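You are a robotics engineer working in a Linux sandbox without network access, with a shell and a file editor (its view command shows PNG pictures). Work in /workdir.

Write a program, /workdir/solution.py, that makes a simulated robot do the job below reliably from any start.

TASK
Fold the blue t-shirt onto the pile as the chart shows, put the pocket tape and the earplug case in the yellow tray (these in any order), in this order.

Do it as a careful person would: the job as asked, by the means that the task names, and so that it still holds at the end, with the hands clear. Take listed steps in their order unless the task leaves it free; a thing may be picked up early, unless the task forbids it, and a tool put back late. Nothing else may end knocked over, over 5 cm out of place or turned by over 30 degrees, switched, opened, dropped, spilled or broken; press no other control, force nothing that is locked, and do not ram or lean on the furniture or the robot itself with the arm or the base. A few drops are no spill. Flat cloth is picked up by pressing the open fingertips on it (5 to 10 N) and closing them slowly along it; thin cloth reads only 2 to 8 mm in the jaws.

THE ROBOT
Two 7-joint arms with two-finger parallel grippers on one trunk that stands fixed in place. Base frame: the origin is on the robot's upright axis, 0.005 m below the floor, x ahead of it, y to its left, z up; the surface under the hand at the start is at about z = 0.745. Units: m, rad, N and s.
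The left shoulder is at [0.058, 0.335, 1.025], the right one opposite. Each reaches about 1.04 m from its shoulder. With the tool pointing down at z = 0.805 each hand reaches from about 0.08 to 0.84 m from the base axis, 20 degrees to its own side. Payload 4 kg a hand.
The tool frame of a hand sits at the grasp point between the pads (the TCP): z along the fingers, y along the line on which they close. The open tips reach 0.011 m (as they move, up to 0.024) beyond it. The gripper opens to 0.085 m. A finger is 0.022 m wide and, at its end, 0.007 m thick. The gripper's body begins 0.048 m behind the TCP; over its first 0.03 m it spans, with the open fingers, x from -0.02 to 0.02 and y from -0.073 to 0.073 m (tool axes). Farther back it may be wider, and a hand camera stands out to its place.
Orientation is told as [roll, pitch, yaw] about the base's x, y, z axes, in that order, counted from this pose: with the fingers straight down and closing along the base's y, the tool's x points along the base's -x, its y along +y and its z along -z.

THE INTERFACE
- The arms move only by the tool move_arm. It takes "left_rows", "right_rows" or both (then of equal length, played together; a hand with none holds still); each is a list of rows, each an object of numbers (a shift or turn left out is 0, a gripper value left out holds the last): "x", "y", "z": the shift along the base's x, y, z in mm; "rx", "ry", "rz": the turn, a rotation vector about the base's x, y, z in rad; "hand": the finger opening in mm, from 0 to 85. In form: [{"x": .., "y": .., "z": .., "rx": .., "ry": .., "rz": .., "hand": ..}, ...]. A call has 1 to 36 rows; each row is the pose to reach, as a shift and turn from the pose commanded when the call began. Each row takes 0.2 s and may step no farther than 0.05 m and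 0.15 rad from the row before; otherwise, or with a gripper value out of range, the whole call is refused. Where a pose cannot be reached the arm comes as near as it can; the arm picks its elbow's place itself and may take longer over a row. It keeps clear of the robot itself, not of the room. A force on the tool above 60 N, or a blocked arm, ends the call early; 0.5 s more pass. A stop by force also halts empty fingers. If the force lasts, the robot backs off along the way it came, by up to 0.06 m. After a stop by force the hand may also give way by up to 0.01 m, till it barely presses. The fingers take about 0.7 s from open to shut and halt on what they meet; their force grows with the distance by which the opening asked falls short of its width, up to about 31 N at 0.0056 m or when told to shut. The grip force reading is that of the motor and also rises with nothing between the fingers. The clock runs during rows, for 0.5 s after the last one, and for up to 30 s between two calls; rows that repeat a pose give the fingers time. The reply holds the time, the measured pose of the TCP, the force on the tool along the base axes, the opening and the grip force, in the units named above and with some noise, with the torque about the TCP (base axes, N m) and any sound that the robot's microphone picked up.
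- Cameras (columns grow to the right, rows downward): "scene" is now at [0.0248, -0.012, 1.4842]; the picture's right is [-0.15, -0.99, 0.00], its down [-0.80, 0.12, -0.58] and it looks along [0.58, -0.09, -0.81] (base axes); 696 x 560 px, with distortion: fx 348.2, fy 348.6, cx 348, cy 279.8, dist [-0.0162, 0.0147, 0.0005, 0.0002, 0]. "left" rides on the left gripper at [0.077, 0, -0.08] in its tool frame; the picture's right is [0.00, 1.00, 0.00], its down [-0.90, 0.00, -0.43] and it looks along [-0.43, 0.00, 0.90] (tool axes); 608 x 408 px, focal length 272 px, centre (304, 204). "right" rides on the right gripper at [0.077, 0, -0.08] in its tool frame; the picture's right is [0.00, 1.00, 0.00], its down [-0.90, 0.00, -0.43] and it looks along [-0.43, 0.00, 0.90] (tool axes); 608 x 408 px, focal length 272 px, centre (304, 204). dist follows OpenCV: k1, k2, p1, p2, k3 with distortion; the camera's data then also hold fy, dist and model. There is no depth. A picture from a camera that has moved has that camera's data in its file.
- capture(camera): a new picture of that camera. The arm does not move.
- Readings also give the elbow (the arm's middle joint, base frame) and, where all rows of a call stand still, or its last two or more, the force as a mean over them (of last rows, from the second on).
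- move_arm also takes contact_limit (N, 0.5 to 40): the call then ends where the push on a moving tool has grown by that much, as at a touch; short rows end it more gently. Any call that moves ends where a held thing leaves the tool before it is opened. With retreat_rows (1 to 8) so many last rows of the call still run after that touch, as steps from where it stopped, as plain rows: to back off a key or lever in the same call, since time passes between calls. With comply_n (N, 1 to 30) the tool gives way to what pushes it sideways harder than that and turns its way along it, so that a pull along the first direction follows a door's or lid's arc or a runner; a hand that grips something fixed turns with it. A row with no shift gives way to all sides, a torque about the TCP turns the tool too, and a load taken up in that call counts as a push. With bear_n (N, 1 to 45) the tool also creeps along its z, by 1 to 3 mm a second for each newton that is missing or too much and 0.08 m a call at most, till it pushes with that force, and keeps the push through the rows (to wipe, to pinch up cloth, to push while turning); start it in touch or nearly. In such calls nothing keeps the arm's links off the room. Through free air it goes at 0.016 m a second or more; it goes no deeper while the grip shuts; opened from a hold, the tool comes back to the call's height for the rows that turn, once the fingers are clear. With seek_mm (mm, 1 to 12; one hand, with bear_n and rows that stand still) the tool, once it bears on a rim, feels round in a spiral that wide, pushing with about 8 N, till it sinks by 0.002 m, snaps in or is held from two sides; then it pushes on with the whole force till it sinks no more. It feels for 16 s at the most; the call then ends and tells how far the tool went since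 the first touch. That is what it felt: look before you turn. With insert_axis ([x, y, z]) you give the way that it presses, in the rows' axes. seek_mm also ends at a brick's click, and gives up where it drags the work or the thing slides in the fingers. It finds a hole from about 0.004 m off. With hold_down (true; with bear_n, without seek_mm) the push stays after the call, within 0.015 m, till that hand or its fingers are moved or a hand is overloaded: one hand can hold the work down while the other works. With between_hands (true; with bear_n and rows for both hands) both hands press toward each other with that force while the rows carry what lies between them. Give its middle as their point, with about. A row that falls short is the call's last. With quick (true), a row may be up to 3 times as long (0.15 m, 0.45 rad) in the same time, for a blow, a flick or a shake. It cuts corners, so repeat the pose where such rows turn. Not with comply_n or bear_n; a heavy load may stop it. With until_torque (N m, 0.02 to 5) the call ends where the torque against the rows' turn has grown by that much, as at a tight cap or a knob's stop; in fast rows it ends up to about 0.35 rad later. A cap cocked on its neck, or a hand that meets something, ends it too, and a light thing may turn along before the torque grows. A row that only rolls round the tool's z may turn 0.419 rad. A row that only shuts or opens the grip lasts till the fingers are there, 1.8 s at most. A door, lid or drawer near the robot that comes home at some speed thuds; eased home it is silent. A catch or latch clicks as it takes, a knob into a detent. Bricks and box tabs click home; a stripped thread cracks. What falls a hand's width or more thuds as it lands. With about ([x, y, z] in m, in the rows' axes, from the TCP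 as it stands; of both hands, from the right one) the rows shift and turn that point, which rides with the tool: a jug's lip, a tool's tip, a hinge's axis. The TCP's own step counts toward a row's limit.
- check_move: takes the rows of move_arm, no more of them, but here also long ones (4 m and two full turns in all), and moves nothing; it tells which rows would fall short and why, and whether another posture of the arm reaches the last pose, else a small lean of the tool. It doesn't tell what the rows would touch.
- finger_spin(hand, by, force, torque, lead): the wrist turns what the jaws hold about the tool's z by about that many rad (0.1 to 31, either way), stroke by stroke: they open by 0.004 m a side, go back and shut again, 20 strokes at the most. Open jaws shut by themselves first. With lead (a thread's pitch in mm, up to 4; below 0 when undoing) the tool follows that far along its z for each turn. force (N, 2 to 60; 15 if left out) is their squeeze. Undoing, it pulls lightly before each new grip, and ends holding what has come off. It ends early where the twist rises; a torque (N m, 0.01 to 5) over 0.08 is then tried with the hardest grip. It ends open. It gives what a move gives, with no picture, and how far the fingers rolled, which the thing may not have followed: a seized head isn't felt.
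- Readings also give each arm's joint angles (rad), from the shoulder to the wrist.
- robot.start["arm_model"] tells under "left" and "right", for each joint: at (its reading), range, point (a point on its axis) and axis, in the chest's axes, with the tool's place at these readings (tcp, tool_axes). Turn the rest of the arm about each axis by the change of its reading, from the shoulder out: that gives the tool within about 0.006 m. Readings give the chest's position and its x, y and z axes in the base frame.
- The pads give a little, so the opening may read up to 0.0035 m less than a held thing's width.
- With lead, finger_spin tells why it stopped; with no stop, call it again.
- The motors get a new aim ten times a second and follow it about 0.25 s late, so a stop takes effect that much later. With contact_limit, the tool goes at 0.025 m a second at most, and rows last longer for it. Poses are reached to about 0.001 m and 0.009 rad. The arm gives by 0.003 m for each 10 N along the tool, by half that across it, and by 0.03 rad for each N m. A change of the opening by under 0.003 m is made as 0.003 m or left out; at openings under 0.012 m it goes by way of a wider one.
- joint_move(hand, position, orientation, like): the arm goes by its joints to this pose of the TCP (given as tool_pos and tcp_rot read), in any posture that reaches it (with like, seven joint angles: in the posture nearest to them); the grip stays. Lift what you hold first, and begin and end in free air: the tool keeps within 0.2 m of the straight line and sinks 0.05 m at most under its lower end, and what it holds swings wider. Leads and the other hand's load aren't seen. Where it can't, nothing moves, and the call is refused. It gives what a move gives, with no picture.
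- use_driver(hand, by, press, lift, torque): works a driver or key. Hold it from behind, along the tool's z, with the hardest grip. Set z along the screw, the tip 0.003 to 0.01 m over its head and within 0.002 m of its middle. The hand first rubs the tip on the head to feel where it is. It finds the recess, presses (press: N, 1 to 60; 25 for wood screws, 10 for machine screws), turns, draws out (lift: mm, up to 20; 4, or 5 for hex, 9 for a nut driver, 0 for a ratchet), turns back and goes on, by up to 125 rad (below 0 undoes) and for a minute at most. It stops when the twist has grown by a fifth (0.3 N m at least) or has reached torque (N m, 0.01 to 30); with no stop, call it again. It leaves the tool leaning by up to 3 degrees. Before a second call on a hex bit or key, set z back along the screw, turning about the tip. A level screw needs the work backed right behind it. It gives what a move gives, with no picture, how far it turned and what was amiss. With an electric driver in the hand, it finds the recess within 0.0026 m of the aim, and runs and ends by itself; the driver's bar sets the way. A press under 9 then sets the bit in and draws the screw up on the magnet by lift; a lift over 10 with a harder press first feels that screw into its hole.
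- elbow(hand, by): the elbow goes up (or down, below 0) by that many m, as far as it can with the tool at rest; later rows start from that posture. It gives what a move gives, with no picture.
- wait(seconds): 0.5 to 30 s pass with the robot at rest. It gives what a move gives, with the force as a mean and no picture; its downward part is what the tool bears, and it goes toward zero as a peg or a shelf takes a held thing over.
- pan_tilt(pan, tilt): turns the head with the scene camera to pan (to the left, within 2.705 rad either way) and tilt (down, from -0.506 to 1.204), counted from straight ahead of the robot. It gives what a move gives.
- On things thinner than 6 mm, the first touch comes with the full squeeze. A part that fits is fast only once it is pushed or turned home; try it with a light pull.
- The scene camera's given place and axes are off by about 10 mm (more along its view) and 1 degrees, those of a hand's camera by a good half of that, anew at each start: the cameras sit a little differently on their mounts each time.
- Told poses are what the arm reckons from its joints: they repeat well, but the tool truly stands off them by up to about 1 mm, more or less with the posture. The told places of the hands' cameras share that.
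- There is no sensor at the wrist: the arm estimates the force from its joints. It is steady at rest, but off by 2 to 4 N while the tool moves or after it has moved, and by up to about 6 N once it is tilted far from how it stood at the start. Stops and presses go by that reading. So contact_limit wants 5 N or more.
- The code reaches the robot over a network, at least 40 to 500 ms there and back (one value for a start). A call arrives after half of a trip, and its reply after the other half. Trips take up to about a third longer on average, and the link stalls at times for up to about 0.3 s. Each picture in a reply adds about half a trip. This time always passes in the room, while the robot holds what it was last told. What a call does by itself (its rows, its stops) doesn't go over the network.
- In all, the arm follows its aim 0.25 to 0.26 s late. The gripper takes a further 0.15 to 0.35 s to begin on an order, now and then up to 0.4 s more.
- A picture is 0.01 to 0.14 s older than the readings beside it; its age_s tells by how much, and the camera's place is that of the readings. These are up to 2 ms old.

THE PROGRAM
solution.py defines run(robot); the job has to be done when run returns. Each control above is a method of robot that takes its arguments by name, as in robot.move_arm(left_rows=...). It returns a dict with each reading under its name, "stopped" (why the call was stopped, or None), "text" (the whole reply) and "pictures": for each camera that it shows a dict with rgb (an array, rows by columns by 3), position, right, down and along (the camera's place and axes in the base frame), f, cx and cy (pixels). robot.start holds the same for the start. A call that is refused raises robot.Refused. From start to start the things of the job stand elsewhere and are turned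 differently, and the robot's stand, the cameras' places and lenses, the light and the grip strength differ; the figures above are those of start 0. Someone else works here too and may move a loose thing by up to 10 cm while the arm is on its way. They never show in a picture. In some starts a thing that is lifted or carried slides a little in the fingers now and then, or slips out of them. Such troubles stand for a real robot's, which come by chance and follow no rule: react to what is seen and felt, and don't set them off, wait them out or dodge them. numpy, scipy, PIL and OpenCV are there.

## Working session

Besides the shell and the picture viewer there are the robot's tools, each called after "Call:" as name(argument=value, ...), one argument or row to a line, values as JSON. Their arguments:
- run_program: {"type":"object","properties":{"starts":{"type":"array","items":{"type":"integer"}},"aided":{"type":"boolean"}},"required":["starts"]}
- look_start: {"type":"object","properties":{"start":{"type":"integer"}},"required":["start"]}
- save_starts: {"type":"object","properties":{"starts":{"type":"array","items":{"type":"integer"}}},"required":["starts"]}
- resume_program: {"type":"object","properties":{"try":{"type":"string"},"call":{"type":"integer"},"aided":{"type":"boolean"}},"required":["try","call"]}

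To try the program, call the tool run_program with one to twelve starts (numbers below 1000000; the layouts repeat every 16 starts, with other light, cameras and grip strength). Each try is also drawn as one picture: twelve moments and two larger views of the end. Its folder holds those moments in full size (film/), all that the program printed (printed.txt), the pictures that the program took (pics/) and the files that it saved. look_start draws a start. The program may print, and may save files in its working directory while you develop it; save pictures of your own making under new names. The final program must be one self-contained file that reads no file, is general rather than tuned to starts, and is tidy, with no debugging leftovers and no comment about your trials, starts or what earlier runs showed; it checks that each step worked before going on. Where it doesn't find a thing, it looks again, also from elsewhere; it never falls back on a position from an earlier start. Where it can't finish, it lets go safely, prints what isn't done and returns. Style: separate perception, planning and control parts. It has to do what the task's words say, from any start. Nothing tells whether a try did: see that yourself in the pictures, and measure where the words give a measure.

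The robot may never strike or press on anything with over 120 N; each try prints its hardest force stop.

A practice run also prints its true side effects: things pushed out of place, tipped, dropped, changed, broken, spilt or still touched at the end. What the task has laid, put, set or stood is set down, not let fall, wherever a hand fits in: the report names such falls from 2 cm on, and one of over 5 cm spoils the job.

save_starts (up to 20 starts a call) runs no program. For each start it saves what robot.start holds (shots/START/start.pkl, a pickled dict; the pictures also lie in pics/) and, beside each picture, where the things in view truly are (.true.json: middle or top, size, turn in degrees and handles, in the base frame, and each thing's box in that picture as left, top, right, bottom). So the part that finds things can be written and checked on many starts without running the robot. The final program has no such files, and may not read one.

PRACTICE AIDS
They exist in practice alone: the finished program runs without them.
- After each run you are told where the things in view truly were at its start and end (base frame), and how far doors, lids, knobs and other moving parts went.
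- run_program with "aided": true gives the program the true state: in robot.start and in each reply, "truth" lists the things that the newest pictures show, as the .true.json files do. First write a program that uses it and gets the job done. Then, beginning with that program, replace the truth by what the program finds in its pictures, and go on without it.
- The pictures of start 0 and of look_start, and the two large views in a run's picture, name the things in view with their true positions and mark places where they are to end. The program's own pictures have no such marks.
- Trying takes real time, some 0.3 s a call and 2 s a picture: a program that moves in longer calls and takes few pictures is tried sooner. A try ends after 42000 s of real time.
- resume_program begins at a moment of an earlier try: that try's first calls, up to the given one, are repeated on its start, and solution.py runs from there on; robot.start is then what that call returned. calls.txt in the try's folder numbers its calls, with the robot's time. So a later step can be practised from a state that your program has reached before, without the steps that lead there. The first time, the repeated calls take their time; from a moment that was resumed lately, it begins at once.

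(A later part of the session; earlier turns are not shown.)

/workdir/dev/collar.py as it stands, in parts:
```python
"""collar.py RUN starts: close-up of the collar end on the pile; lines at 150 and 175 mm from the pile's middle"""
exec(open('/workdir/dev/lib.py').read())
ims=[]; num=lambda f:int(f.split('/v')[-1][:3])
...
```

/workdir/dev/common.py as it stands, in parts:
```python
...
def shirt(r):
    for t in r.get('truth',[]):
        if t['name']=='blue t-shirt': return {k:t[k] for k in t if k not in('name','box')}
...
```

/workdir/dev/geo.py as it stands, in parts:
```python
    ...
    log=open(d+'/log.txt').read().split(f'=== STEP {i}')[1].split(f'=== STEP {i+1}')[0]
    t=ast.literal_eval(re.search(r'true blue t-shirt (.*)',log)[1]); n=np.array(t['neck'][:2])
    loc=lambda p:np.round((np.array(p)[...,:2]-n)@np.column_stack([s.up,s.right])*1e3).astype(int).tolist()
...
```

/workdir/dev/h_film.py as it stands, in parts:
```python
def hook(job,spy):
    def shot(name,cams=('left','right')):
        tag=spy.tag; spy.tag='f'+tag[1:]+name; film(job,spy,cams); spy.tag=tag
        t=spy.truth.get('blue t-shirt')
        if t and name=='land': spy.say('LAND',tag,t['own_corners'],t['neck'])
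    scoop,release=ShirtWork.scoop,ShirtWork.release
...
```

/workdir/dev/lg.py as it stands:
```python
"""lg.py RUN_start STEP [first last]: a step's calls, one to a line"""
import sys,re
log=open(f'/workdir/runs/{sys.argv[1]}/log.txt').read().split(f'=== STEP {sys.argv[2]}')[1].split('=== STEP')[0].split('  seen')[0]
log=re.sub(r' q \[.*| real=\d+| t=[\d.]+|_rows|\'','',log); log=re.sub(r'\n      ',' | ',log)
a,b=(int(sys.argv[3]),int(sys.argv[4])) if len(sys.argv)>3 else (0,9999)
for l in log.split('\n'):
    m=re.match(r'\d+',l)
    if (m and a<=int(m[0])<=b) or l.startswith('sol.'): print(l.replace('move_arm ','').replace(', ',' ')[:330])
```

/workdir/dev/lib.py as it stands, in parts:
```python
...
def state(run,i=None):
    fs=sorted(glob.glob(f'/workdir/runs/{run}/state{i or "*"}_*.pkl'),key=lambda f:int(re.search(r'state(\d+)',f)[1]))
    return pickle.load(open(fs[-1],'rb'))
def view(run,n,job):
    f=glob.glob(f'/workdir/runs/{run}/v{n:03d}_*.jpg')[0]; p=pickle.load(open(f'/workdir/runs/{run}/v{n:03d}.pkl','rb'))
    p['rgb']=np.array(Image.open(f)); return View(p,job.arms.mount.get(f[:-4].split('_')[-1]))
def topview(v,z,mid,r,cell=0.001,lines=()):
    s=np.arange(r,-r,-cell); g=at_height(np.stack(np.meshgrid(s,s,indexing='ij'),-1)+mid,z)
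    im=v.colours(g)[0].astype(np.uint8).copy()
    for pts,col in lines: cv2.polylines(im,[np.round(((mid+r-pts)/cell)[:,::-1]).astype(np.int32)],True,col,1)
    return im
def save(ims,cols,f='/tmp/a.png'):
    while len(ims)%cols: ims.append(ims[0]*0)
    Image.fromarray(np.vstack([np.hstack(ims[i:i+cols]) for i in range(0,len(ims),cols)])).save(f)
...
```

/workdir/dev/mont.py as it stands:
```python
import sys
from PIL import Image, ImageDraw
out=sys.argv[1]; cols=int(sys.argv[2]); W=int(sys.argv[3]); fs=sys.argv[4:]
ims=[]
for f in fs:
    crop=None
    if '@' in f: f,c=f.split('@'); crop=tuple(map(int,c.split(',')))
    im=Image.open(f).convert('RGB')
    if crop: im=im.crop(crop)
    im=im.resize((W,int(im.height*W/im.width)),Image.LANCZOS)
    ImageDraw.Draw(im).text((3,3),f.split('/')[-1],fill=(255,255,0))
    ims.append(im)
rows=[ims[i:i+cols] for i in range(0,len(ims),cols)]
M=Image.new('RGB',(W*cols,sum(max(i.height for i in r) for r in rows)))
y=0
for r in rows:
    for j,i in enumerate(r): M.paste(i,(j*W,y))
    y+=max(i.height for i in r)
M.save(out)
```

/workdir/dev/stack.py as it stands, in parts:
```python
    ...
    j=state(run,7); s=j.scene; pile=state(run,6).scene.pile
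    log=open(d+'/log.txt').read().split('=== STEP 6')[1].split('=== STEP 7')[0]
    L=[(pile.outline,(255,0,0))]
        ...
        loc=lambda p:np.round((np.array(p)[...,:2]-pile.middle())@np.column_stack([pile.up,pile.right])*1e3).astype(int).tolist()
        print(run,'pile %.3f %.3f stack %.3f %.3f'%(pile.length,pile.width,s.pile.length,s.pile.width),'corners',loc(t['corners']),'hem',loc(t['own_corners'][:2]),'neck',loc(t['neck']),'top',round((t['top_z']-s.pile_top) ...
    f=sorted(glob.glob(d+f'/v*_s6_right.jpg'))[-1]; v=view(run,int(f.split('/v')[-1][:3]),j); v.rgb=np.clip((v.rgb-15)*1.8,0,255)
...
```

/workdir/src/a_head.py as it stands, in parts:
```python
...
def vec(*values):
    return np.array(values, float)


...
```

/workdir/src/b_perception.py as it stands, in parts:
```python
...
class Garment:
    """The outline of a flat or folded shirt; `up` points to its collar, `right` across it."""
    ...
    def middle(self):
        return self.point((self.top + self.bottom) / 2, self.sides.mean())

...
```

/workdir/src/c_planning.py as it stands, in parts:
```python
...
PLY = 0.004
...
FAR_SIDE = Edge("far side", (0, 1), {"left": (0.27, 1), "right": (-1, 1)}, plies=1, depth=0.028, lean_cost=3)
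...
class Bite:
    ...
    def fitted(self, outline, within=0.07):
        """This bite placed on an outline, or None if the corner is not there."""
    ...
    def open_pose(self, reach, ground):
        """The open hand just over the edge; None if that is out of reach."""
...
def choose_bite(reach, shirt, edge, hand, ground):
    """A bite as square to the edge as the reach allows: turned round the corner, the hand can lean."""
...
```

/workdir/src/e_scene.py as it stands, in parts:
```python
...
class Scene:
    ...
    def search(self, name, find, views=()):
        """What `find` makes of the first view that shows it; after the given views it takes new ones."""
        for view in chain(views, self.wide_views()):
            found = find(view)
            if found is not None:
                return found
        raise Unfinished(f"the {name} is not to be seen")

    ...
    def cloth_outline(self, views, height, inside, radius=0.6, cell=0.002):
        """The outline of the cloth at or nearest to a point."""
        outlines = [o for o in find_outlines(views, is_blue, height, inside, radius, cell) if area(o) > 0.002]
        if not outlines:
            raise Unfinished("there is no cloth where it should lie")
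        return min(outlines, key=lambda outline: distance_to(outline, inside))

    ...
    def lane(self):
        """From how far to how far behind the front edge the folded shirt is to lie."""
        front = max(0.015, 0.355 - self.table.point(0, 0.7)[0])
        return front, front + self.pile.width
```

```bash
cd /workdir && cat dev/wrap.py; for d in runs/024_*; do echo $d; grep -E "^(VARIANT|PRE|AIM)|VARIANT|PRE |AIM |Not done|Unfinished" $d/log.txt | cut -c1-220; done; ls runs/024_start50 | grep -v pkl | tail -22
```

```text
# ---------------- development wrapper ----------------
import pickle, time, traceback, base64, zlib, os
np.set_printoptions(precision=3, suppress=True, linewidth=200)
class Spy:
    def __init__(s, robot):
        s._r=robot; s.start=robot.start; s.Refused=robot.Refused; s.n=0; s.t0=time.time(); s.truth={}; s.log=open('log.txt','w'); s.k=0; s.tag=''
    def say(s,*a): print(*a,file=s.log,flush=True)
    def __getattr__(s,name):
        def f(**kw):
            try: r=getattr(s._r,name)(**kw)
            except Exception as e: s.say('REFUSED',name,e); raise
            s.n+=1
            for t in r.get('truth',[]):
                if 'centre' in t: s.truth[t['name']+(str(t['foot_top_z'][0]>s.ground+0.01) if t['name'].startswith('folded') else '')]=t
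            if name=='capture':
                s.say(f'{s.n} capture',kw['camera'])
                p=r['pictures'][kw['camera']]
                cv2.imwrite(f"v{s.n:03d}_{s.tag}_{kw['camera']}.jpg",p['rgb'][...,::-1],[1,97])
                pickle.dump({k:v for k,v in p.items() if k!='rgb'},open(f"v{s.n:03d}.pkl",'wb'))
            else:
                odd=[l for l in r['text'].split('\n') if not l.startswith(('left_','right_','time','chest','head','left joints','right joints','truth'))]
                s.say(f"{s.n} {name} t={r['time']} real={time.time()-s.t0:.0f}",{k:(len(v) if k.endswith('rows') else v) for k,v in kw.items() if k not in('position','orientation','like')},*odd)
                for h in HANDS:
                    if h+'_rows' in kw or kw.get('hand')==h: s.say('     ',h[0],r[h+'_tool_pos'],'F',r[h+'_force'],'w',r[h+'_width'],'g',r[h+'_grip_force'],'q',np.round(r[h+'_joint angles'],1))
            return r
        return f
class Job:
    def __init__(s,robot):
        s.arms=Arms(robot); s.scene=Scene(s.arms); s.tray=TrayWork(s.arms,s.scene); s.work=ShirtWork(s.arms,s.scene)
    def end(s): s.arms.rest(*HANDS)
    def steps(s):
        w=s.work
        return [s.scene.survey,s.tray.make_room,w.fold_near_side,w.fold_far_side,w.fold_hem_up,w.draw_pile_near,w.turn_onto_pile,w.push_pile_back,s.tray.fill_tray,s.end]
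    def __getstate__(s): return {k:v for k,v in s.__dict__.items() if k!='steps'}
def describe(job,spy):
    sc=job.scene
    for k in ('shirt','pile'):
        g=getattr(sc,k,None)
        if g is not None: spy.say(f'  seen {k}: middle',g.middle(),f'dir {np.degrees(bearing(g.up)):.1f} L {g.length:.3f} W {g.width:.3f} neckoff {g.neck()-g.sides.mean():.3f}')
    spy.say('  ground',sc.ground,sc.pile_top,sc.table)
    for k,t in spy.truth.items(): spy.say('  true',k,{a:b for a,b in t.items() if a not in('name','box')})
def film(job,spy,cams=('left','right','scene')):
    for c in cams: spy.capture(camera=c)
def run(robot):
    spy=Spy(robot); spy.ground=0.74
    if STATE:
        rd=spy.wait(seconds=0.5)
        first,job=min(((i,pickle.loads(zlib.decompress(base64.b64decode(s)))) for i,s in STATE),key=lambda x:sum(np.linalg.norm(x[1].arms.reach[h].tool_frame(x[1].arms.pose[h])[0]-rd[h+'_tool_pos']) for h in HANDS))
        job.arms.robot=spy; job.arms.reading=rd; spy.ground=job.scene.ground
    else: job=Job(spy); first=FIRST
    hook(job,spy)
    steps=job.steps()
    for i,step in list(enumerate(steps))[first:LAST]:
        spy.tag=f's{i}'; spy.say('=== STEP',i,step.__name__)
        try: step(); after(job,spy,i)
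        except Exception as e:
            spy.say(traceback.format_exc()); print('FAILED in',step.__name__,repr(e)); film(job,spy); describe(job,spy); break
        spy.ground=job.scene.ground; describe(job,spy)
        job.arms.robot=None; rd=job.arms.reading; job.arms.reading=None
        pickle.dump(job,open(f'state{i+1}_call{spy.n}.pkl','wb')); job.arms.robot=spy; job.arms.reading=rd
    print('real',round(time.time()-spy.t0))
def after(job,spy,i): pass
def hook(job,spy): pass
import sys,types
if __name__ not in sys.modules or getattr(sys.modules[__name__],'Job',None) is not Job:
    pass
_m=types.ModuleType('sol'); sys.modules['sol']=_m
for _k,_v in list(globals().items()):
    if isinstance(_v,(type,types.FunctionType)) and _v.__module__==__name__: _v.__module__='sol'; setattr(_m,_k,_v)
runs/024_start48
VARIANT 0.046 0.009
    raise Unfinished(f"the {edge.name} could not be folded")
sol.Unfinished: the far side could not be folded
runs/024_start50
VARIANT 0.046 0.009
AIM {'left': [2.0, -14.0], 'right': [7.0, 2.0]}
PRE [[142, -126], [-183, -139], [-184, 139], [141, 123]] [143, -2] 38
    raise Unfinished("the shirt does not lie square on the pile")
sol.Unfinished: the shirt does not lie square on the pile
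runs/024_start51
VARIANT 0.036 0.009
AIM {'left': [-3.0, 22.0], 'right': [-3.0, 43.0]}
PRE [[140, -136], [-166, -149], [-182, 127], [146, 132]] [155, 12] 37
    raise Unfinished("the shirt does not lie square on the pile")
sol.Unfinished: the shirt does not lie square on the pile
runs/024_start52
VARIANT 0.036 0.013
AIM {'left': [4.0, -10.0], 'right': [8.0, -9.0]}
PRE [[-169, -143], [-169, 132], [147, 130], [141, -134]] [149, 2] 43
runs/024_start53
VARIANT 0.036 0.013
AIM {'left': [-4.0, 10.0], 'right': [11.0, 3.0]}
PRE [[169, -123], [-145, -149], [-154, 140], [163, 121]] [165, 15] 43
runs/024_start54
VARIANT 0.036 0.009
AIM {'left': [-5.0, 13.0], 'right': [-6.0, 25.0]}
PRE [[153, -133], [-171, -143], [-177, 133], [148, 122]] [155, -6] 35
runs/024_start56
VARIANT 0.046 0.009
AIM {'left': [-0.0, -38.0], 'right': [14.0, -17.0]}
PRE [[137, -132], [-175, -142], [-186, 131], [146, 126]] [148, 7] 36
    raise Unfinished("the shirt does not lie square on the pile")
sol.Unfinished: the shirt does not lie square on the pile
runs/024_start57
VARIANT 0.046 0.013
AIM {'left': [5.0, -18.0], 'right': [10.0, 0.0]}
PRE [[-177, -143], [-185, 133], [142, 122], [147, -122]] [147, -2] 36
    raise Unfinished("the shirt does not lie square on the pile")
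sol.Unfinished: the shirt does not lie square on the pile
runs/024_start59
VARIANT 0.046 0.013
AIM {'left': [-1.0, -20.0], 'right': [3.0, 8.0]}
PRE [[-182, -143], [-176, 134], [148, 119], [155, -130]] [156, -7] 44
    raise Unfinished("the shirt does not lie square on the pile")
sol.Unfinished: the shirt does not lie square on the pile
runs/024_start60
VARIANT 0.046 0.009
AIM {'left': [0.0, -1.0], 'right': [2.0, 12.0]}
PRE [[140, -139], [-170, -141], [-179, 121], [154, 113]] [160, -8] 39
    raise Unfinished("the shirt does not lie square on the pile")
sol.Unfinished: the shirt does not lie square on the pile
runs/024_start62
VARIANT 0.046 0.013
AIM {'left': [2.0, -17.0], 'right': [7.0, -4.0]}
PRE [[140, -141], [-171, -149], [-180, 126], [145, 119]] [149, -12] 34
    raise Unfinished("the shirt does not lie square on the pile")
sol.Unfinished: the shirt does not lie square on the pile
runs/024_start63
VARIANT 0.046 0.013
AIM {'left': [-8.0, -21.0], 'right': [5.0, -1.0]}
PRE [[151, -123], [-176, -140], [-179, 134], [145, 121]] [152, -3] 35
    raise Unfinished("the shirt does not lie square on the pile")
sol.Unfinished: the shirt does not lie square on the pile
v132_s4_right.jpg
v138_f4scoop_left.jpg
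v139_f4scoop_right.jpg
v142_s4_left.jpg
v143_s4_right.jpg
v145_f4land_left.jpg
v146_f4land_right.jpg
v150_s4_left.jpg
v151_s4_right.jpg
v155_s5_right.jpg
v163_s5_right.jpg
v170_s6_left.jpg
v171_s6_right.jpg
v176_f6scoop_left.jpg
v177_f6scoop_right.jpg
v181_f6land_left.jpg
v182_f6land_right.jpg
v187_f6pre_right.jpg
v192_s6_right.jpg
v193_s6_left.jpg
v194_s6_right.jpg
v195_s6_scene.jpg
```

```bash
cd /workdir && cat > dev/prepost.py <<'E'
exec(open('/workdir/dev/lib.py').read())
import ast
ims=[]
def sq(p,r=0.002): return np.array(p[:2])+np.array([[r,r],[r,-r],[-r,-r],[-r,r]])
for s in sys.argv[2:]:
    run=f'{sys.argv[1]}_start{s}'; d='/workdir/runs/'+run
    j=state(run,6); pile=j.scene.pile; top=j.scene.pile_top
    log=open(d+'/log.txt').read().split('=== STEP 6')[1].split('=== STEP 7')[0]
    t=ast.literal_eval(re.search(r'true blue t-shirt (.*)',log)[1])
    loc=lambda p:np.round((np.array(p)[...,:2]-pile.middle())@np.column_stack([pile.up,pile.right])*1e3).astype(int).tolist()
    out=[]
    for tag in ('f6pre','s6'):
        f=sorted(glob.glob(d+f'/v*_{tag}_right.jpg'))[-1]; v=view(run,int(f.split('/v')[-1][:3]),j)
        o=j.scene.cloth_outline([v],top+0.008,pile.middle(),0.35,0.0015); l=np.array(loc(o)); out.append((l[:,0].min(),l[:,0].max(),l[:,1].min(),l[:,1].max()))
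        v.rgb=np.clip((v.rgb-15)*1.8,0,255)
        im=topview(v,top+0.012,pile.middle(),0.23,0.0012,[(pile.outline,(255,0,0))]); cv2.putText(im,s+' '+tag,(3,15),0,0.5,(255,0,0)); ims.append(im)
    print(run,'pile %.3f %.3f'%(pile.length,pile.width),'ext',np.array(out).tolist(),'corners',loc(t['corners']),'hem',loc(t['own_corners'][:2]),'neck',loc(t['neck']),'top',round((t['top_z']-top)*1e3), {k:v for k,v in t.items() if k=='size'})
save(ims,4)
E
python3 dev/prepost.py 024 50 51 52 53 54 56; cp /tmp/a.png /tmp/b.png; python3 dev/prepost.py 024 57 59 60 62 63
```

```text
024_start50 pile 0.349 0.268 ext [[-198, 171, -143, 144], [-173, 216, -144, 143]] corners [[191, -90], [-125, -136], [-122, 134], [169, 115]] hem [[124, -48], [85, 43]] neck [175, 4] top 66 {}
024_start51 pile 0.354 0.271 ext [[-187, 176, -152, 146], [-175, 210, -157, 145]] corners [[188, -99], [-130, -145], [-127, 124], [159, 137]] hem [[134, -56], [91, 104]] neck [190, 22] top 69 {}
024_start52 pile 0.349 0.267 ext [[-184, 172, -142, 138], [-172, 203, -151, 137]] corners [[-118, -139], [-109, 130], [161, 122], [187, -95]] hem [[135, -26], [94, 105]] neck [172, 15] top 70 {}
024_start53 pile 0.353 0.272 ext [[-170, 190, -151, 151], [-174, 196, -151, 150]] corners [[200, -102], [-127, -145], [-141, 137], [198, 107]] hem [[156, -49], [85, 86]] neck [192, 11] top 52 {}
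024_start54 pile 0.353 0.271 ext [[-183, 174, -140, 145], [-174, 205, -146, 138]] corners [[184, -110], [-127, -141], [-122, 134], [179, 105]] hem [[129, -40], [96, 112]] neck [171, 2] top 70 {}
024_start56 pile 0.352 0.269 ext [[-192, 169, -139, 149], [-173, 226, -146, 142]] corners [[137, -132], [-133, -140], [-133, 130], [155, 132]] hem [[133, -36], [82, 123]] neck [175, 16] top 68 {}
024_start57 pile 0.348 0.269 ext [[-197, 170, -142, 137], [-173, 216, -151, 138]] corners [[-134, -142], [-123, 129], [166, 115], [190, -83]] hem [[128, -31], [90, 80]] neck [163, 6] top 71 {}
024_start59 pile 0.349 0.270 ext [[-194, 173, -151, 146], [-173, 204, -151, 149]] corners [[-141, -142], [-122, 141], [156, 120], [178, -118]] hem [[129, -64], [75, 126]] neck [170, -2] top 66 {}
024_start60 pile 0.347 0.268 ext [[-189, 175, -159, 133], [-171, 211, -154, 136]] corners [[200, -96], [-110, -135], [-110, 119], [182, 112]] hem [[129, -32], [120, 33]] neck [176, -1] top 76 {}
024_start62 pile 0.350 0.269 ext [[-188, 178, -145, 136], [-172, 212, -155, 138]] corners [[197, -84], [-129, -148], [-118, 124], [163, 115]] hem [[129, -33], [101, 59]] neck [171, -2] top 69 {}
024_start63 pile 0.351 0.271 ext [[-192, 175, -137, 144], [-174, 206, -139, 144]] corners [[195, -96], [-133, -140], [-120, 132], [165, 122]] hem [[136, -62], [78, 108]] neck [168, 8] top 70 {}
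```

View /tmp/b.png

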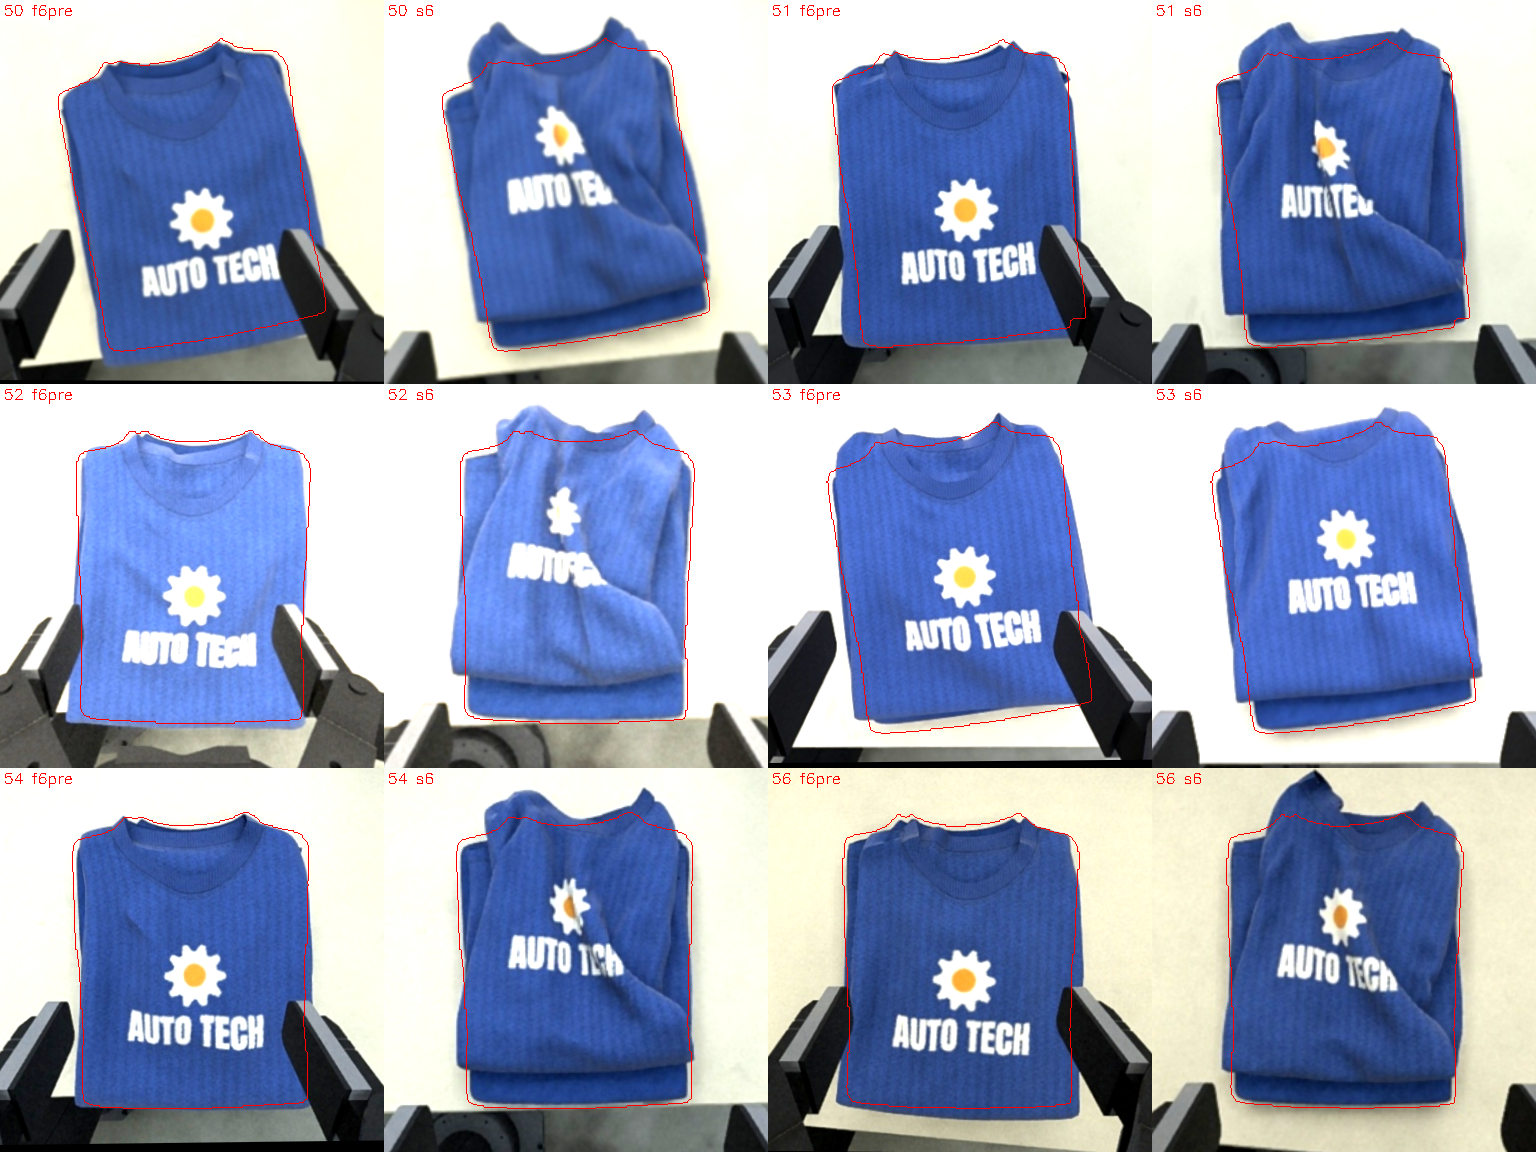

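View /tmp/a.png

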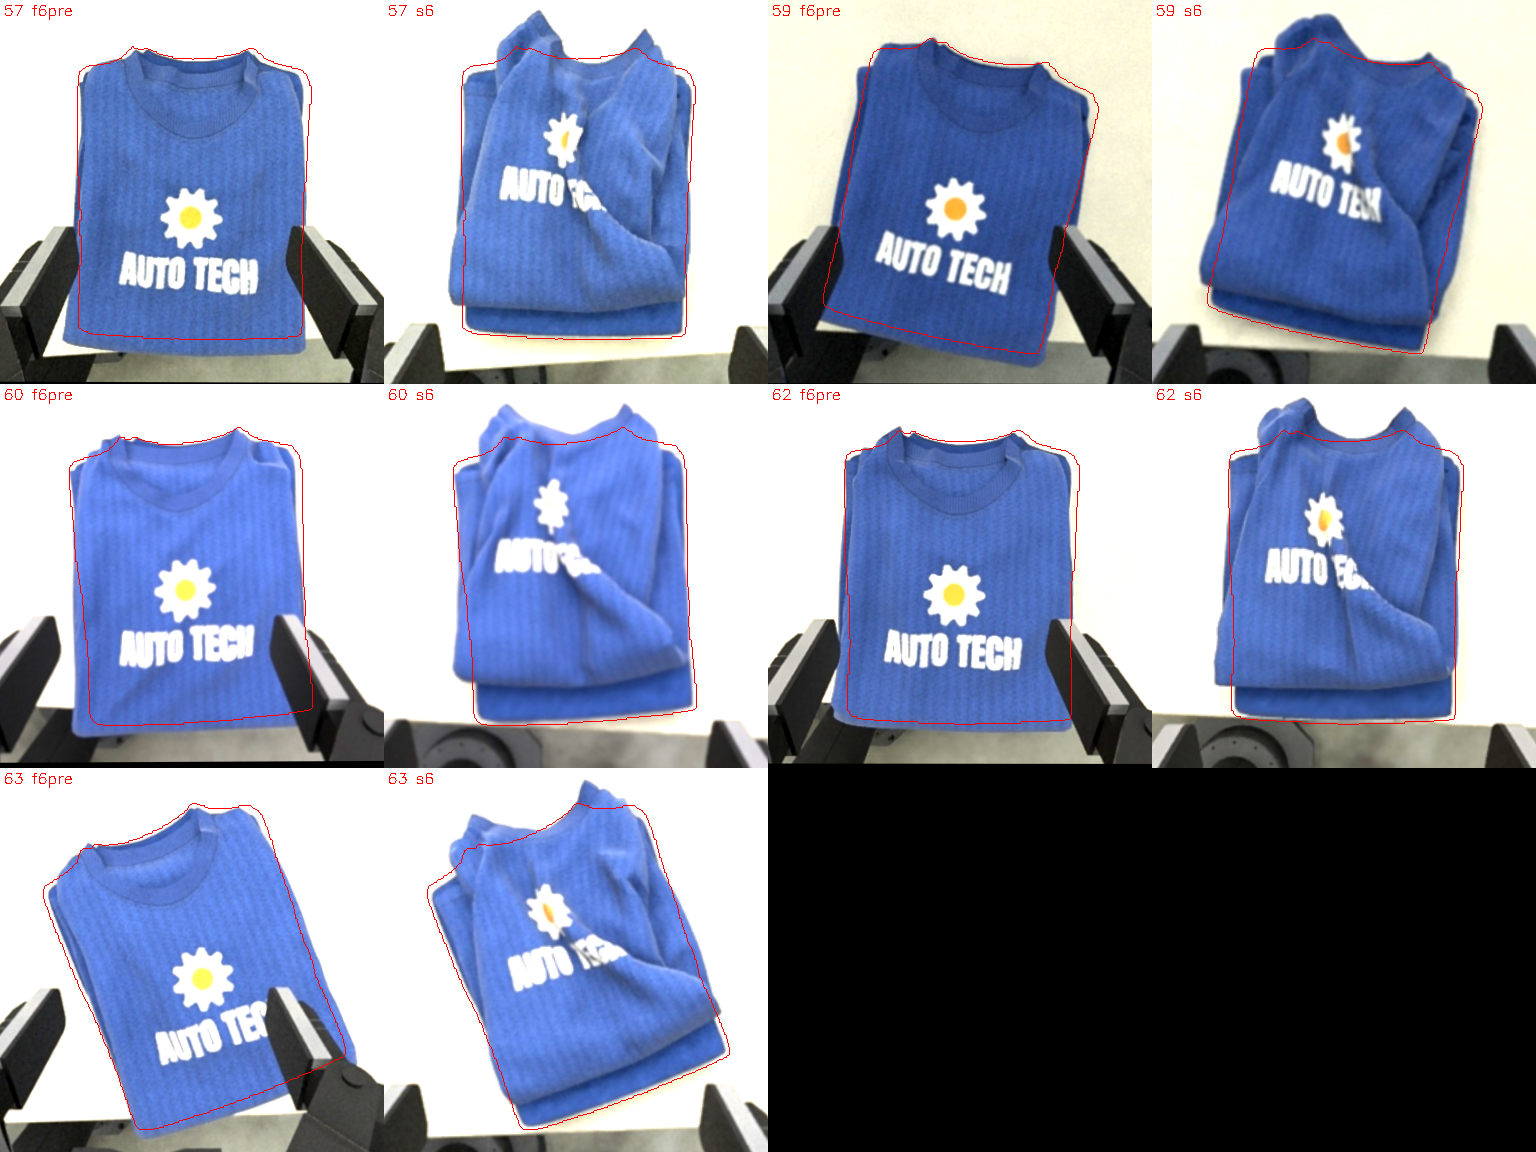

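```bash
cd /workdir && python3 dev/lg.py 024_start48 3 | cut -c1-200 | head -90; ls runs/024_start48 | grep -E "_(s|f)3" | head -60 | tr '\n' ' '; diff old/src_v4/c_planning.py src/c_planning.py | head -80
```

```text
85 {left: 15} | l [0.5435 0.0795 0.8734] F [-0.8 -1.0 0.5] w 0.0605 g 0.2
86 {left: 4} | l [0.5439 0.079 0.7687] F [0.0 -1.0 0.9] w 0.0605 g 0.1
87 {left: 3 bear_n: 6} | l [0.5446 0.0789 0.766] F [0.4 0.1 6.1] w 0.0605 g 0.9
88 {left: 10 bear_n: 6} | l [0.5463 0.2419 0.7657] F [-1.2 -4.3 6.4] w 0.0607 g 1.8
89 {left: 16 right: 16} | l [0.5124 0.1455 1.104] F [-0.3 -0.3 -1.3] w 0.0853 g 0.0 | r [0.4668 -0.2574 1.1057] F [1.2 0.2 0.8] w 0.0853 g 0.1
90 joint_move {hand: right} | r [0.4676 -0.2564 1.1056] F [0.7 2.2 0.5] w 0.0853 g 0.0
91 capture left
92 capture right
93 {left: 5 right: 5} | l [0.5562 0.1428 1.0942] F [-0.3 -1.2 -0.2] w 0.0853 g 0.1 | r [0.5101 -0.2575 1.0952] F [1.7 1.8 -0.3] w 0.0853 g 0.0
94 capture left
95 capture right
96 {left: 16 right: 16} | l [0.8696 0.1241 0.8703] F [-2.7 -1.3 0.2] w 0.0853 g 0.1 | r [0.7434 -0.3955 0.8747] F [2.2 0.1 0.0] w 0.0853 g 0.2
97 joint_move {hand: left} | l [0.8699 0.1238 0.8711] F [-2.0 -2.0 -0.2] w 0.0853 g 0.2
98 {left: 2 right: 2} | l [0.8708 0.1235 0.8356] F [-2.1 -1.8 0.3] w 0.0853 g 0.1 | r [0.7442 -0.3949 0.8345] F [1.9 0.0 1.5] w 0.0853 g 0.0
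99 capture left
100 capture right
101 {left: 15 right: 15} | l [0.4662 0.1366 1.102] F [-1.2 0.0 0.5] w 0.0853 g 0.0 | r [0.4267 -0.2627 1.1017] F [1.2 1.1 0.3] w 0.0853 g 0.2
102 joint_move {hand: left} | l [0.4656 0.137 1.1057] F [0.3 -0.8 -1.8] w 0.0853 g 0.2
103 capture left
104 capture right
105 {left: 5 right: 5} | l [0.5083 0.1369 1.0936] F [-2.3 -2.4 0.7] w 0.0853 g 0.1 | r [0.4686 -0.2633 1.0945] F [0.6 1.4 -0.9] w 0.0853 g 0.1
106 capture left
107 capture right
108 {left: 16 right: 16} | l [0.867 0.1233 0.8713] F [-2.9 -1.5 0.4] w 0.0853 g 0.0 | r [0.7411 -0.3938 0.8735] F [2.1 -1.3 -0.1] w 0.0853 g 0.1
109 joint_move {hand: left} | l [0.867 0.1236 0.8712] F [-0.1 -0.9 -0.5] w 0.0853 g 0.0
110 {left: 2 right: 2} | l [0.8682 0.1228 0.8356] F [-0.8 -1.6 0.5] w 0.0853 g 0.1 | r [0.7419 -0.3936 0.8336] F [1.7 0.4 1.1] w 0.0853 g 0.0
111 capture left
112 capture right
113 {left: 15 right: 15} | l [0.4658 0.1378 1.102] F [-0.5 -0.2 0.9] w 0.0853 g 0.0 | r [0.4282 -0.2638 1.1035] F [1.4 0.6 0.9] w 0.0853 g 0.0
114 joint_move {hand: left} | l [0.466 0.137 1.1062] F [-0.2 0.4 0.1] w 0.0853 g 0.0
115 capture left
116 capture right
117 {left: 5 right: 5} | l [0.5086 0.1378 1.0945] F [-2.3 -1.1 -0.6] w 0.0853 g 0.1 | r [0.4702 -0.2619 1.0938] F [1.2 0.7 0.3] w 0.0853 g 0.1
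118 capture left
119 capture right
120 {left: 16 right: 16} | l [0.8676 0.1221 0.8704] F [-1.8 -1.2 1.2] w 0.0853 g 0.0 | r [0.7415 -0.3934 0.8733] F [0.1 1.7 1.6] w 0.0853 g 0.1
121 joint_move {hand: left} | l [0.8679 0.1223 0.8703] F [-1.3 -2.4 0.1] w 0.0853 g 0.0
122 {left: 2 right: 2} | l [0.8693 0.1219 0.837] F [-1.0 -1.4 -0.1] w 0.0853 g 0.4 | r [0.7436 -0.3936 0.8334] F [1.4 0.1 0.7] w 0.0853 g 0.2
123 capture left
124 capture right
125 {left: 15 right: 15} | l [0.4652 0.1375 1.1014] F [-0.9 0.1 0.4] w 0.0853 g 0.1 | r [0.4268 -0.2629 1.1037] F [0.8 0.4 -0.9] w 0.0853 g 0.0
126 joint_move {hand: left} | l [0.4655 0.1367 1.1057] F [-0.1 -0.7 -0.6] w 0.0853 g 0.1
127 capture left
128 capture right
129 {left: 5 right: 5} | l [0.5088 0.1374 1.0943] F [0.7 -2.1 1.3] w 0.0853 g 0.1 | r [0.4708 -0.2624 1.0946] F [0.6 0.6 -0.2] w 0.0853 g 0.0
130 capture left
131 capture right
132 {left: 16 right: 16} | l [0.8674 0.1222 0.8701] F [-2.4 -1.2 1.9] w 0.0853 g 0.1 | r [0.742 -0.3941 0.8733] F [-0.4 0.0 -0.9] w 0.0853 g 0.0
133 joint_move {hand: left} | l [0.8674 0.1217 0.8699] F [-2.2 -1.9 2.2] w 0.0853 g 0.0
134 {right: 14} | r [0.39 -0.5296 1.0681] F [1.2 -0.2 -1.0] w 0.0853 g 0.1
135 joint_move {hand: right} | r [0.3904 -0.53 1.0688] F [1.3 -0.3 0.8] w 0.0853 g 0.1
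136 {right: 14} | r [0.7422 -0.3941 0.8749] F [0.5 0.3 -0.1] w 0.0853 g 0.1
137 joint_move {hand: right} | r [0.7421 -0.3939 0.874] F [0.9 1.2 0.8] w 0.0853 g 0.0
138 {left: 2 right: 2} | l [0.8675 0.122 0.833] F [-2.3 -1.2 1.2] w 0.0853 g 0.0 | r [0.7434 -0.3941 0.8318] F [1.3 0.1 0.4] w 0.0853 g 0.0
139 capture left
140 capture right
141 {left: 15 right: 15} | l [0.467 0.1368 1.1059] F [0.4 -0.9 -0.6] w 0.0853 g 0.1 | r [0.4283 -0.2626 1.106] F [1.6 -0.8 -0.9] w 0.0853 g 0.0
142 joint_move {hand: left} | l [0.4668 0.1363 1.1058] F [-1.6 -0.8 -0.5] w 0.0853 g 0.1
143 joint_move {hand: right} | r [0.429 -0.2633 1.1055] F [2.6 -1.0 -0.3] w 0.0853 g 0.0
144 capture left
145 capture right
146 {left: 5 right: 5} | l [0.5093 0.1373 1.0944] F [-2.0 -1.0 -0.3] w 0.0853 g 0.0 | r [0.4705 -0.2622 1.0947] F [2.6 1.4 0.1] w 0.0853 g 0.1
147 capture left
148 capture right
149 {left: 16 right: 16} | l [0.868 0.1223 0.87] F [-2.9 -1.8 0.6] w 0.0853 g 0.1 | r [0.7414 -0.3952 0.8733] F [0.9 -0.5 0.6] w 0.0853 g 0.1
150 joint_move {hand: left} | l [0.868 0.1226 0.8701] F [-1.9 -1.9 1.3] w 0.0853 g 0.1
151 {left: 2 right: 2} | l [0.8692 0.1227 0.8375] F [-0.4 -0.6 1.2] w 0.0853 g 0.1 | r [0.742 -0.3934 0.8341] F [1.1 0.2 1.0] w 0.0853 g 0.0
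152 capture left
153 capture right
154 {left: 15 right: 15} | l [0.4669 0.1364 1.1016] F [-1.4 0.1 0.3] w 0.0853 g 0.0 | r [0.428 -0.2633 1.1025] F [2.4 0.8 -0.4] w 0.0853 g 0.0
155 joint_move {hand: left} | l [0.4672 0.1369 1.1055] F [-0.8 -0.1 -0.1] w 0.0853 g 0.0
156 capture left
157 capture right
158 {left: 5 right: 5} | l [0.5095 0.1374 1.0944] F [-1.8 -1.6 0.8] w 0.0853 g 0.1 | r [0.4702 -0.2628 1.0942] F [1.2 0.8 -0.8] w 0.0853 g 0.1
159 capture left
160 capture right
sol.Unfinished: the far side could not be folded
161 capture left
162 capture right
163 capture scene
v091_s3_left.jpg v092_s3_right.jpg v094_s3_left.jpg v095_s3_right.jpg v099_s3_left.jpg v100_s3_right.jpg v103_s3_left.jpg v104_s3_right.jpg v106_s3_left.jpg v107_s3_right.jpg v111_s3_left.jpg v112_s3_right.jpg v115_s3_left.jpg v116_s3_right.jpg v118_s3_left.jpg v119_s3_right.jpg v123_s3_left.jpg v124_s3_right.jpg v127_s3_left.jpg v128_s3_right.jpg v130_s3_left.jpg v131_s3_right.jpg v139_s3_left.jpg v140_s3_right.jpg v144_s3_left.jpg v145_s3_right.jpg v147_s3_left.jpg v148_s3_right.jpg v152_s3_left.jpg v153_s3_right.jpg v156_s3_left.jpg v157_s3_right.jpg v159_s3_left.jpg v160_s3_right.jpg v161_s3_left.jpg v162_s3_right.jpg v163_s3_scene.jpg 9c9
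< LEAST_GRIP = {1: 0.0007, 2: 0.0021, 4: 0.0067}  # width of the shut jaws, by the plies in them
---
> LEAST_GRIP = {1: 0.0007, 2: 0.0017, 4: 0.0067}  # width of the shut jaws, by the plies in them
130c130,147
< SHOULDERS = Edge("shoulders", (1, 0), {"left": (0.7, 1), "right": (0.7, -1)}, plies=4, depth=0.075, lean_cost=12)
---
> SHOULDERS = Edge("shoulders", (1, 0), {"left": (0.7, 1), "right": (0.7, -1)}, plies=4, depth=0.078, lean_cost=12)
> 
> 
> @dataclass(frozen=True)
> class Fold:
>     """How an edge is carried over: the roundness of its arch, the station on it at which the
>     shirt is drawn along, and the plies that lie under each hand at the end."""
>     edge: Edge
>     roundness: float
>     drawn_at: int
>     landing_plies: dict
> 
> 
> NEAR_FOLD = Fold(NEAR_SIDE, roundness=1.45, drawn_at=2, landing_plies={"left": 2, "right": 2})
> FAR_FOLD = Fold(FAR_SIDE, roundness=1.45, drawn_at=2, landing_plies={"left": 3, "right": 2})
> HEM_FOLD = Fold(HEM, roundness=1.25, drawn_at=0, landing_plies={"left": 4, "right": 4})
> SAG = 0.011  # what the near fold loses because its edge hangs slack while it is drawn
> HEM_SETBACK = 0.04  # behind the shoulders: the hem creeps forward when the shirt is turned over
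148,149c165,166
<         near = outline[np.linalg.norm(outline - self.corner, axis=1) < within]
<         if len(near) < 20:
---
>         corner, sideways = corner_near(outline, self.corner, self.corner_points, within), left_of(self.outward)
>         if corner is None:
151c168
<         corner, sideways = farthest(near, self.corner_points), left_of(self.outward)
---
>         near = outline[np.linalg.norm(outline - corner, axis=1) < within]
240a258,264
> def landing_corrections(planned, wanted, normal):
>     """Shifts that bring carried corners to where they are wanted, without stretching the edge between them."""
>     errors = {hand: wanted[hand] - planned[hand] for hand in planned}
>     across = np.mean(list(errors.values()), axis=0) @ left_of(normal) * left_of(normal)
>     return {hand: error @ normal * normal + across for hand, error in errors.items()}
> 
> 
272a297,306
> 
> 
> def collar_stroke(reach, pile, pile_top):
>     """The open fingertips pass lightly from the chest out over the collar."""
>     stations = [(0.06, 0.045), (0.08, STROKE + 0.004), (0.11, STROKE), (0.18, STROKE - 0.003), (0.2, 0.03)]
>     return [reach.resting(Pose(at_height(pile.middle() + pile.up * along, pile_top), bearing(pile.up)), pile_top + height)
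>             for along, height in stations]
> 
> 
> STROKE = 0.012
```

```bash
cd /workdir && python3 dev/mont.py /tmp/b.png 2 608 runs/024_start48/v{094,095,099,100}_*.jpg; cat > /tmp/t.py <<'E'
exec(open('/workdir/dev/lib.py').read())
run='024_start48'; j=state(run,3); s=j.scene; a=j.arms
vs=[view(run,n,j) for n in (91,92,94,95)]
h=s.ground+PLY*0.7
sh=Garment(s.cloth_outline(vs,h,vec(0.55,-0.05)),s.shirt.up)
ims=[topview(vs[2],h,vec(0.65,-0.1),0.45,0.002,[(sh.outline,(255,0,0))])]
for hand,n in (('left',99),('right',100)):
    b=choose_bite(a.reach[hand],sh,FAR_SIDE,hand,s.ground); print(b, b.open_pose(a.reach[hand],s.ground))
    v=view(run,n,j); o=s.cloth_outline([v],h,b.anchor,0.12,0.0007); b2=b.fitted(o,0.05); print(b2, b2 and b2.open_pose(a.reach[hand],s.ground))
    ims.append(cv2.resize(topview(v,h,b.anchor,0.12,0.0006,[(o,(255,0,0)),(sh.outline,(0,255,0))]),(450,450)))
print(s.table, s.lane(), s.ground, a.reach['left'].shoulder)
save(ims,3)
E
python3 /tmp/t.py; cat dev/pinches.py
```

```text
Bite(corner=array([0.884, 0.119]), corner_points=array([0.965, 0.263]), outward=array([0.706, 0.709]), depth=0.028, plies=1, anchor=array([0.858, 0.107])) Pose(tip=array([0.877, 0.113, 0.753]), heading=-0.7833981633974487, opening=0.036000000000000004, lean=np.float64(0.5200000000000007), tilt=np.float64(-0.09302325581395349))
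Bite(corner=array([0.885, 0.115]), corner_points=array([0.965, 0.263]), outward=array([0.706, 0.709]), depth=0.028, plies=1, anchor=array([0.859, 0.104])) Pose(tip=array([0.878, 0.111, 0.753]), heading=-0.783398163397448, opening=0.036000000000000004, lean=np.float64(0.5400000000000007), tilt=np.float64(-0.09302325581395349))
Bite(corner=array([ 0.751, -0.409]), corner_points=array([ 0.709, -0.706]), outward=array([1.   , 0.002]), depth=0.028, plies=1, anchor=array([ 0.724, -0.395])) Pose(tip=array([ 0.742, -0.396,  0.748]), heading=-1.5687963267948963, opening=0.036000000000000004, lean=np.float64(0.04000000000000031), tilt=np.float64(-0.09302325581395349))
Bite(corner=array([ 0.756, -0.411]), corner_points=array([ 0.709, -0.706]), outward=array([1.   , 0.002]), depth=0.028, plies=1, anchor=array([ 0.729, -0.397])) None
Table(corner=array([0.329, 0.451]), away=array([ 1.   , -0.007]), left=array([0.007, 1.   ])) (np.float64(0.030732351442414818), np.float64(0.30027484898889967)) 0.745000299999375 [0.06  0.33  1.025]
import re,sys,glob
for f in sorted(glob.glob(f'/workdir/runs/{sys.argv[1]}*/log.txt')):
    calls=[];step=''
    for l in open(f):
        if l.startswith('=== STEP'): step=l.split()[2]
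        m=re.match(r'(\d+) (move_arm|wait) t=(\S+) real=\S+ (.*)',l)
        if m: calls.append(dict(n=m[1],t=float(m[3]),a=m[4],s=step,h={}))
        m=re.match(r'\s+([lr]) \[.*?, .*?, (.*?)\] F .* w (\S+) g (\S+)',l)
        if m and calls: calls[-1]['h'][m[1]]=(float(m[3])*1e3,float(m[4]),float(m[2]))
    for i,c in enumerate(calls):
        if 'bear_n' in c['a'] and i and any(c['h'][h][0]<15<calls[i-1]['h'].get(h,(0,))[0] for h in c['h']):
            print(f.split('/')[-2],'s'+c['s'],c['n'],'dt %.1f'%(c['t']-calls[i-1]['t']),*[h+' dz %.1f '%((c['h'][h][2]-calls[i-1]['h'][h][2])*1e3)+' > '.join('%.1f/%.0f'%d['h'][h][:2] for d in calls[i:i+4] if h in d['h'] and d['h'][h][0]<14)+' |' for h in c['h']])
```

View /tmp/a.png

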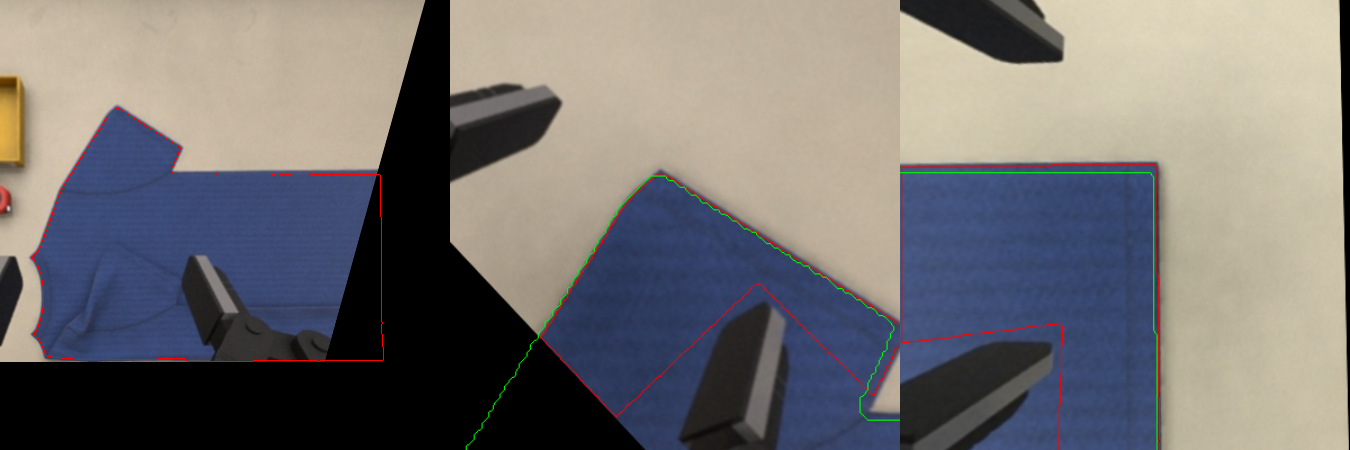

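```bash
cd /workdir && python3 dev/mont.py /tmp/b.png 4 400 $(for s in 50 51 52 53 54 56 57 59 60 62 63; do echo $(ls runs/024_start$s/v*_f6pre_right.jpg)@154,60,454,260; done); grep LAND runs/024*/log.txt | cut -c1-250 | head -4
```

```text
runs/024_start50/log.txt:LAND s4 [[0.526, 0.177, 0.779], [0.417, 0.15, 0.762], [0.557, 0.117, 0.753], [0.398, 0.097, 0.757]] [0.466, 0.231, 0.749]
runs/024_start50/log.txt:LAND s6 [[0.605, -0.267, 0.83], [0.608, -0.366, 0.796], [0.509, -0.263, 0.801], [0.511, -0.385, 0.795]] [0.589, -0.321, 0.828]
runs/024_start51/log.txt:LAND s4 [[0.545, 0.182, 0.78], [0.37, 0.16, 0.752], [0.561, 0.122, 0.751], [0.417, 0.099, 0.756]] [0.466, 0.237, 0.747]
runs/024_start51/log.txt:LAND s6 [[0.614, -0.268, 0.835], [0.625, -0.434, 0.796], [0.514, -0.284, 0.796], [0.529, -0.385, 0.793]] [0.601, -0.343, 0.825]
```

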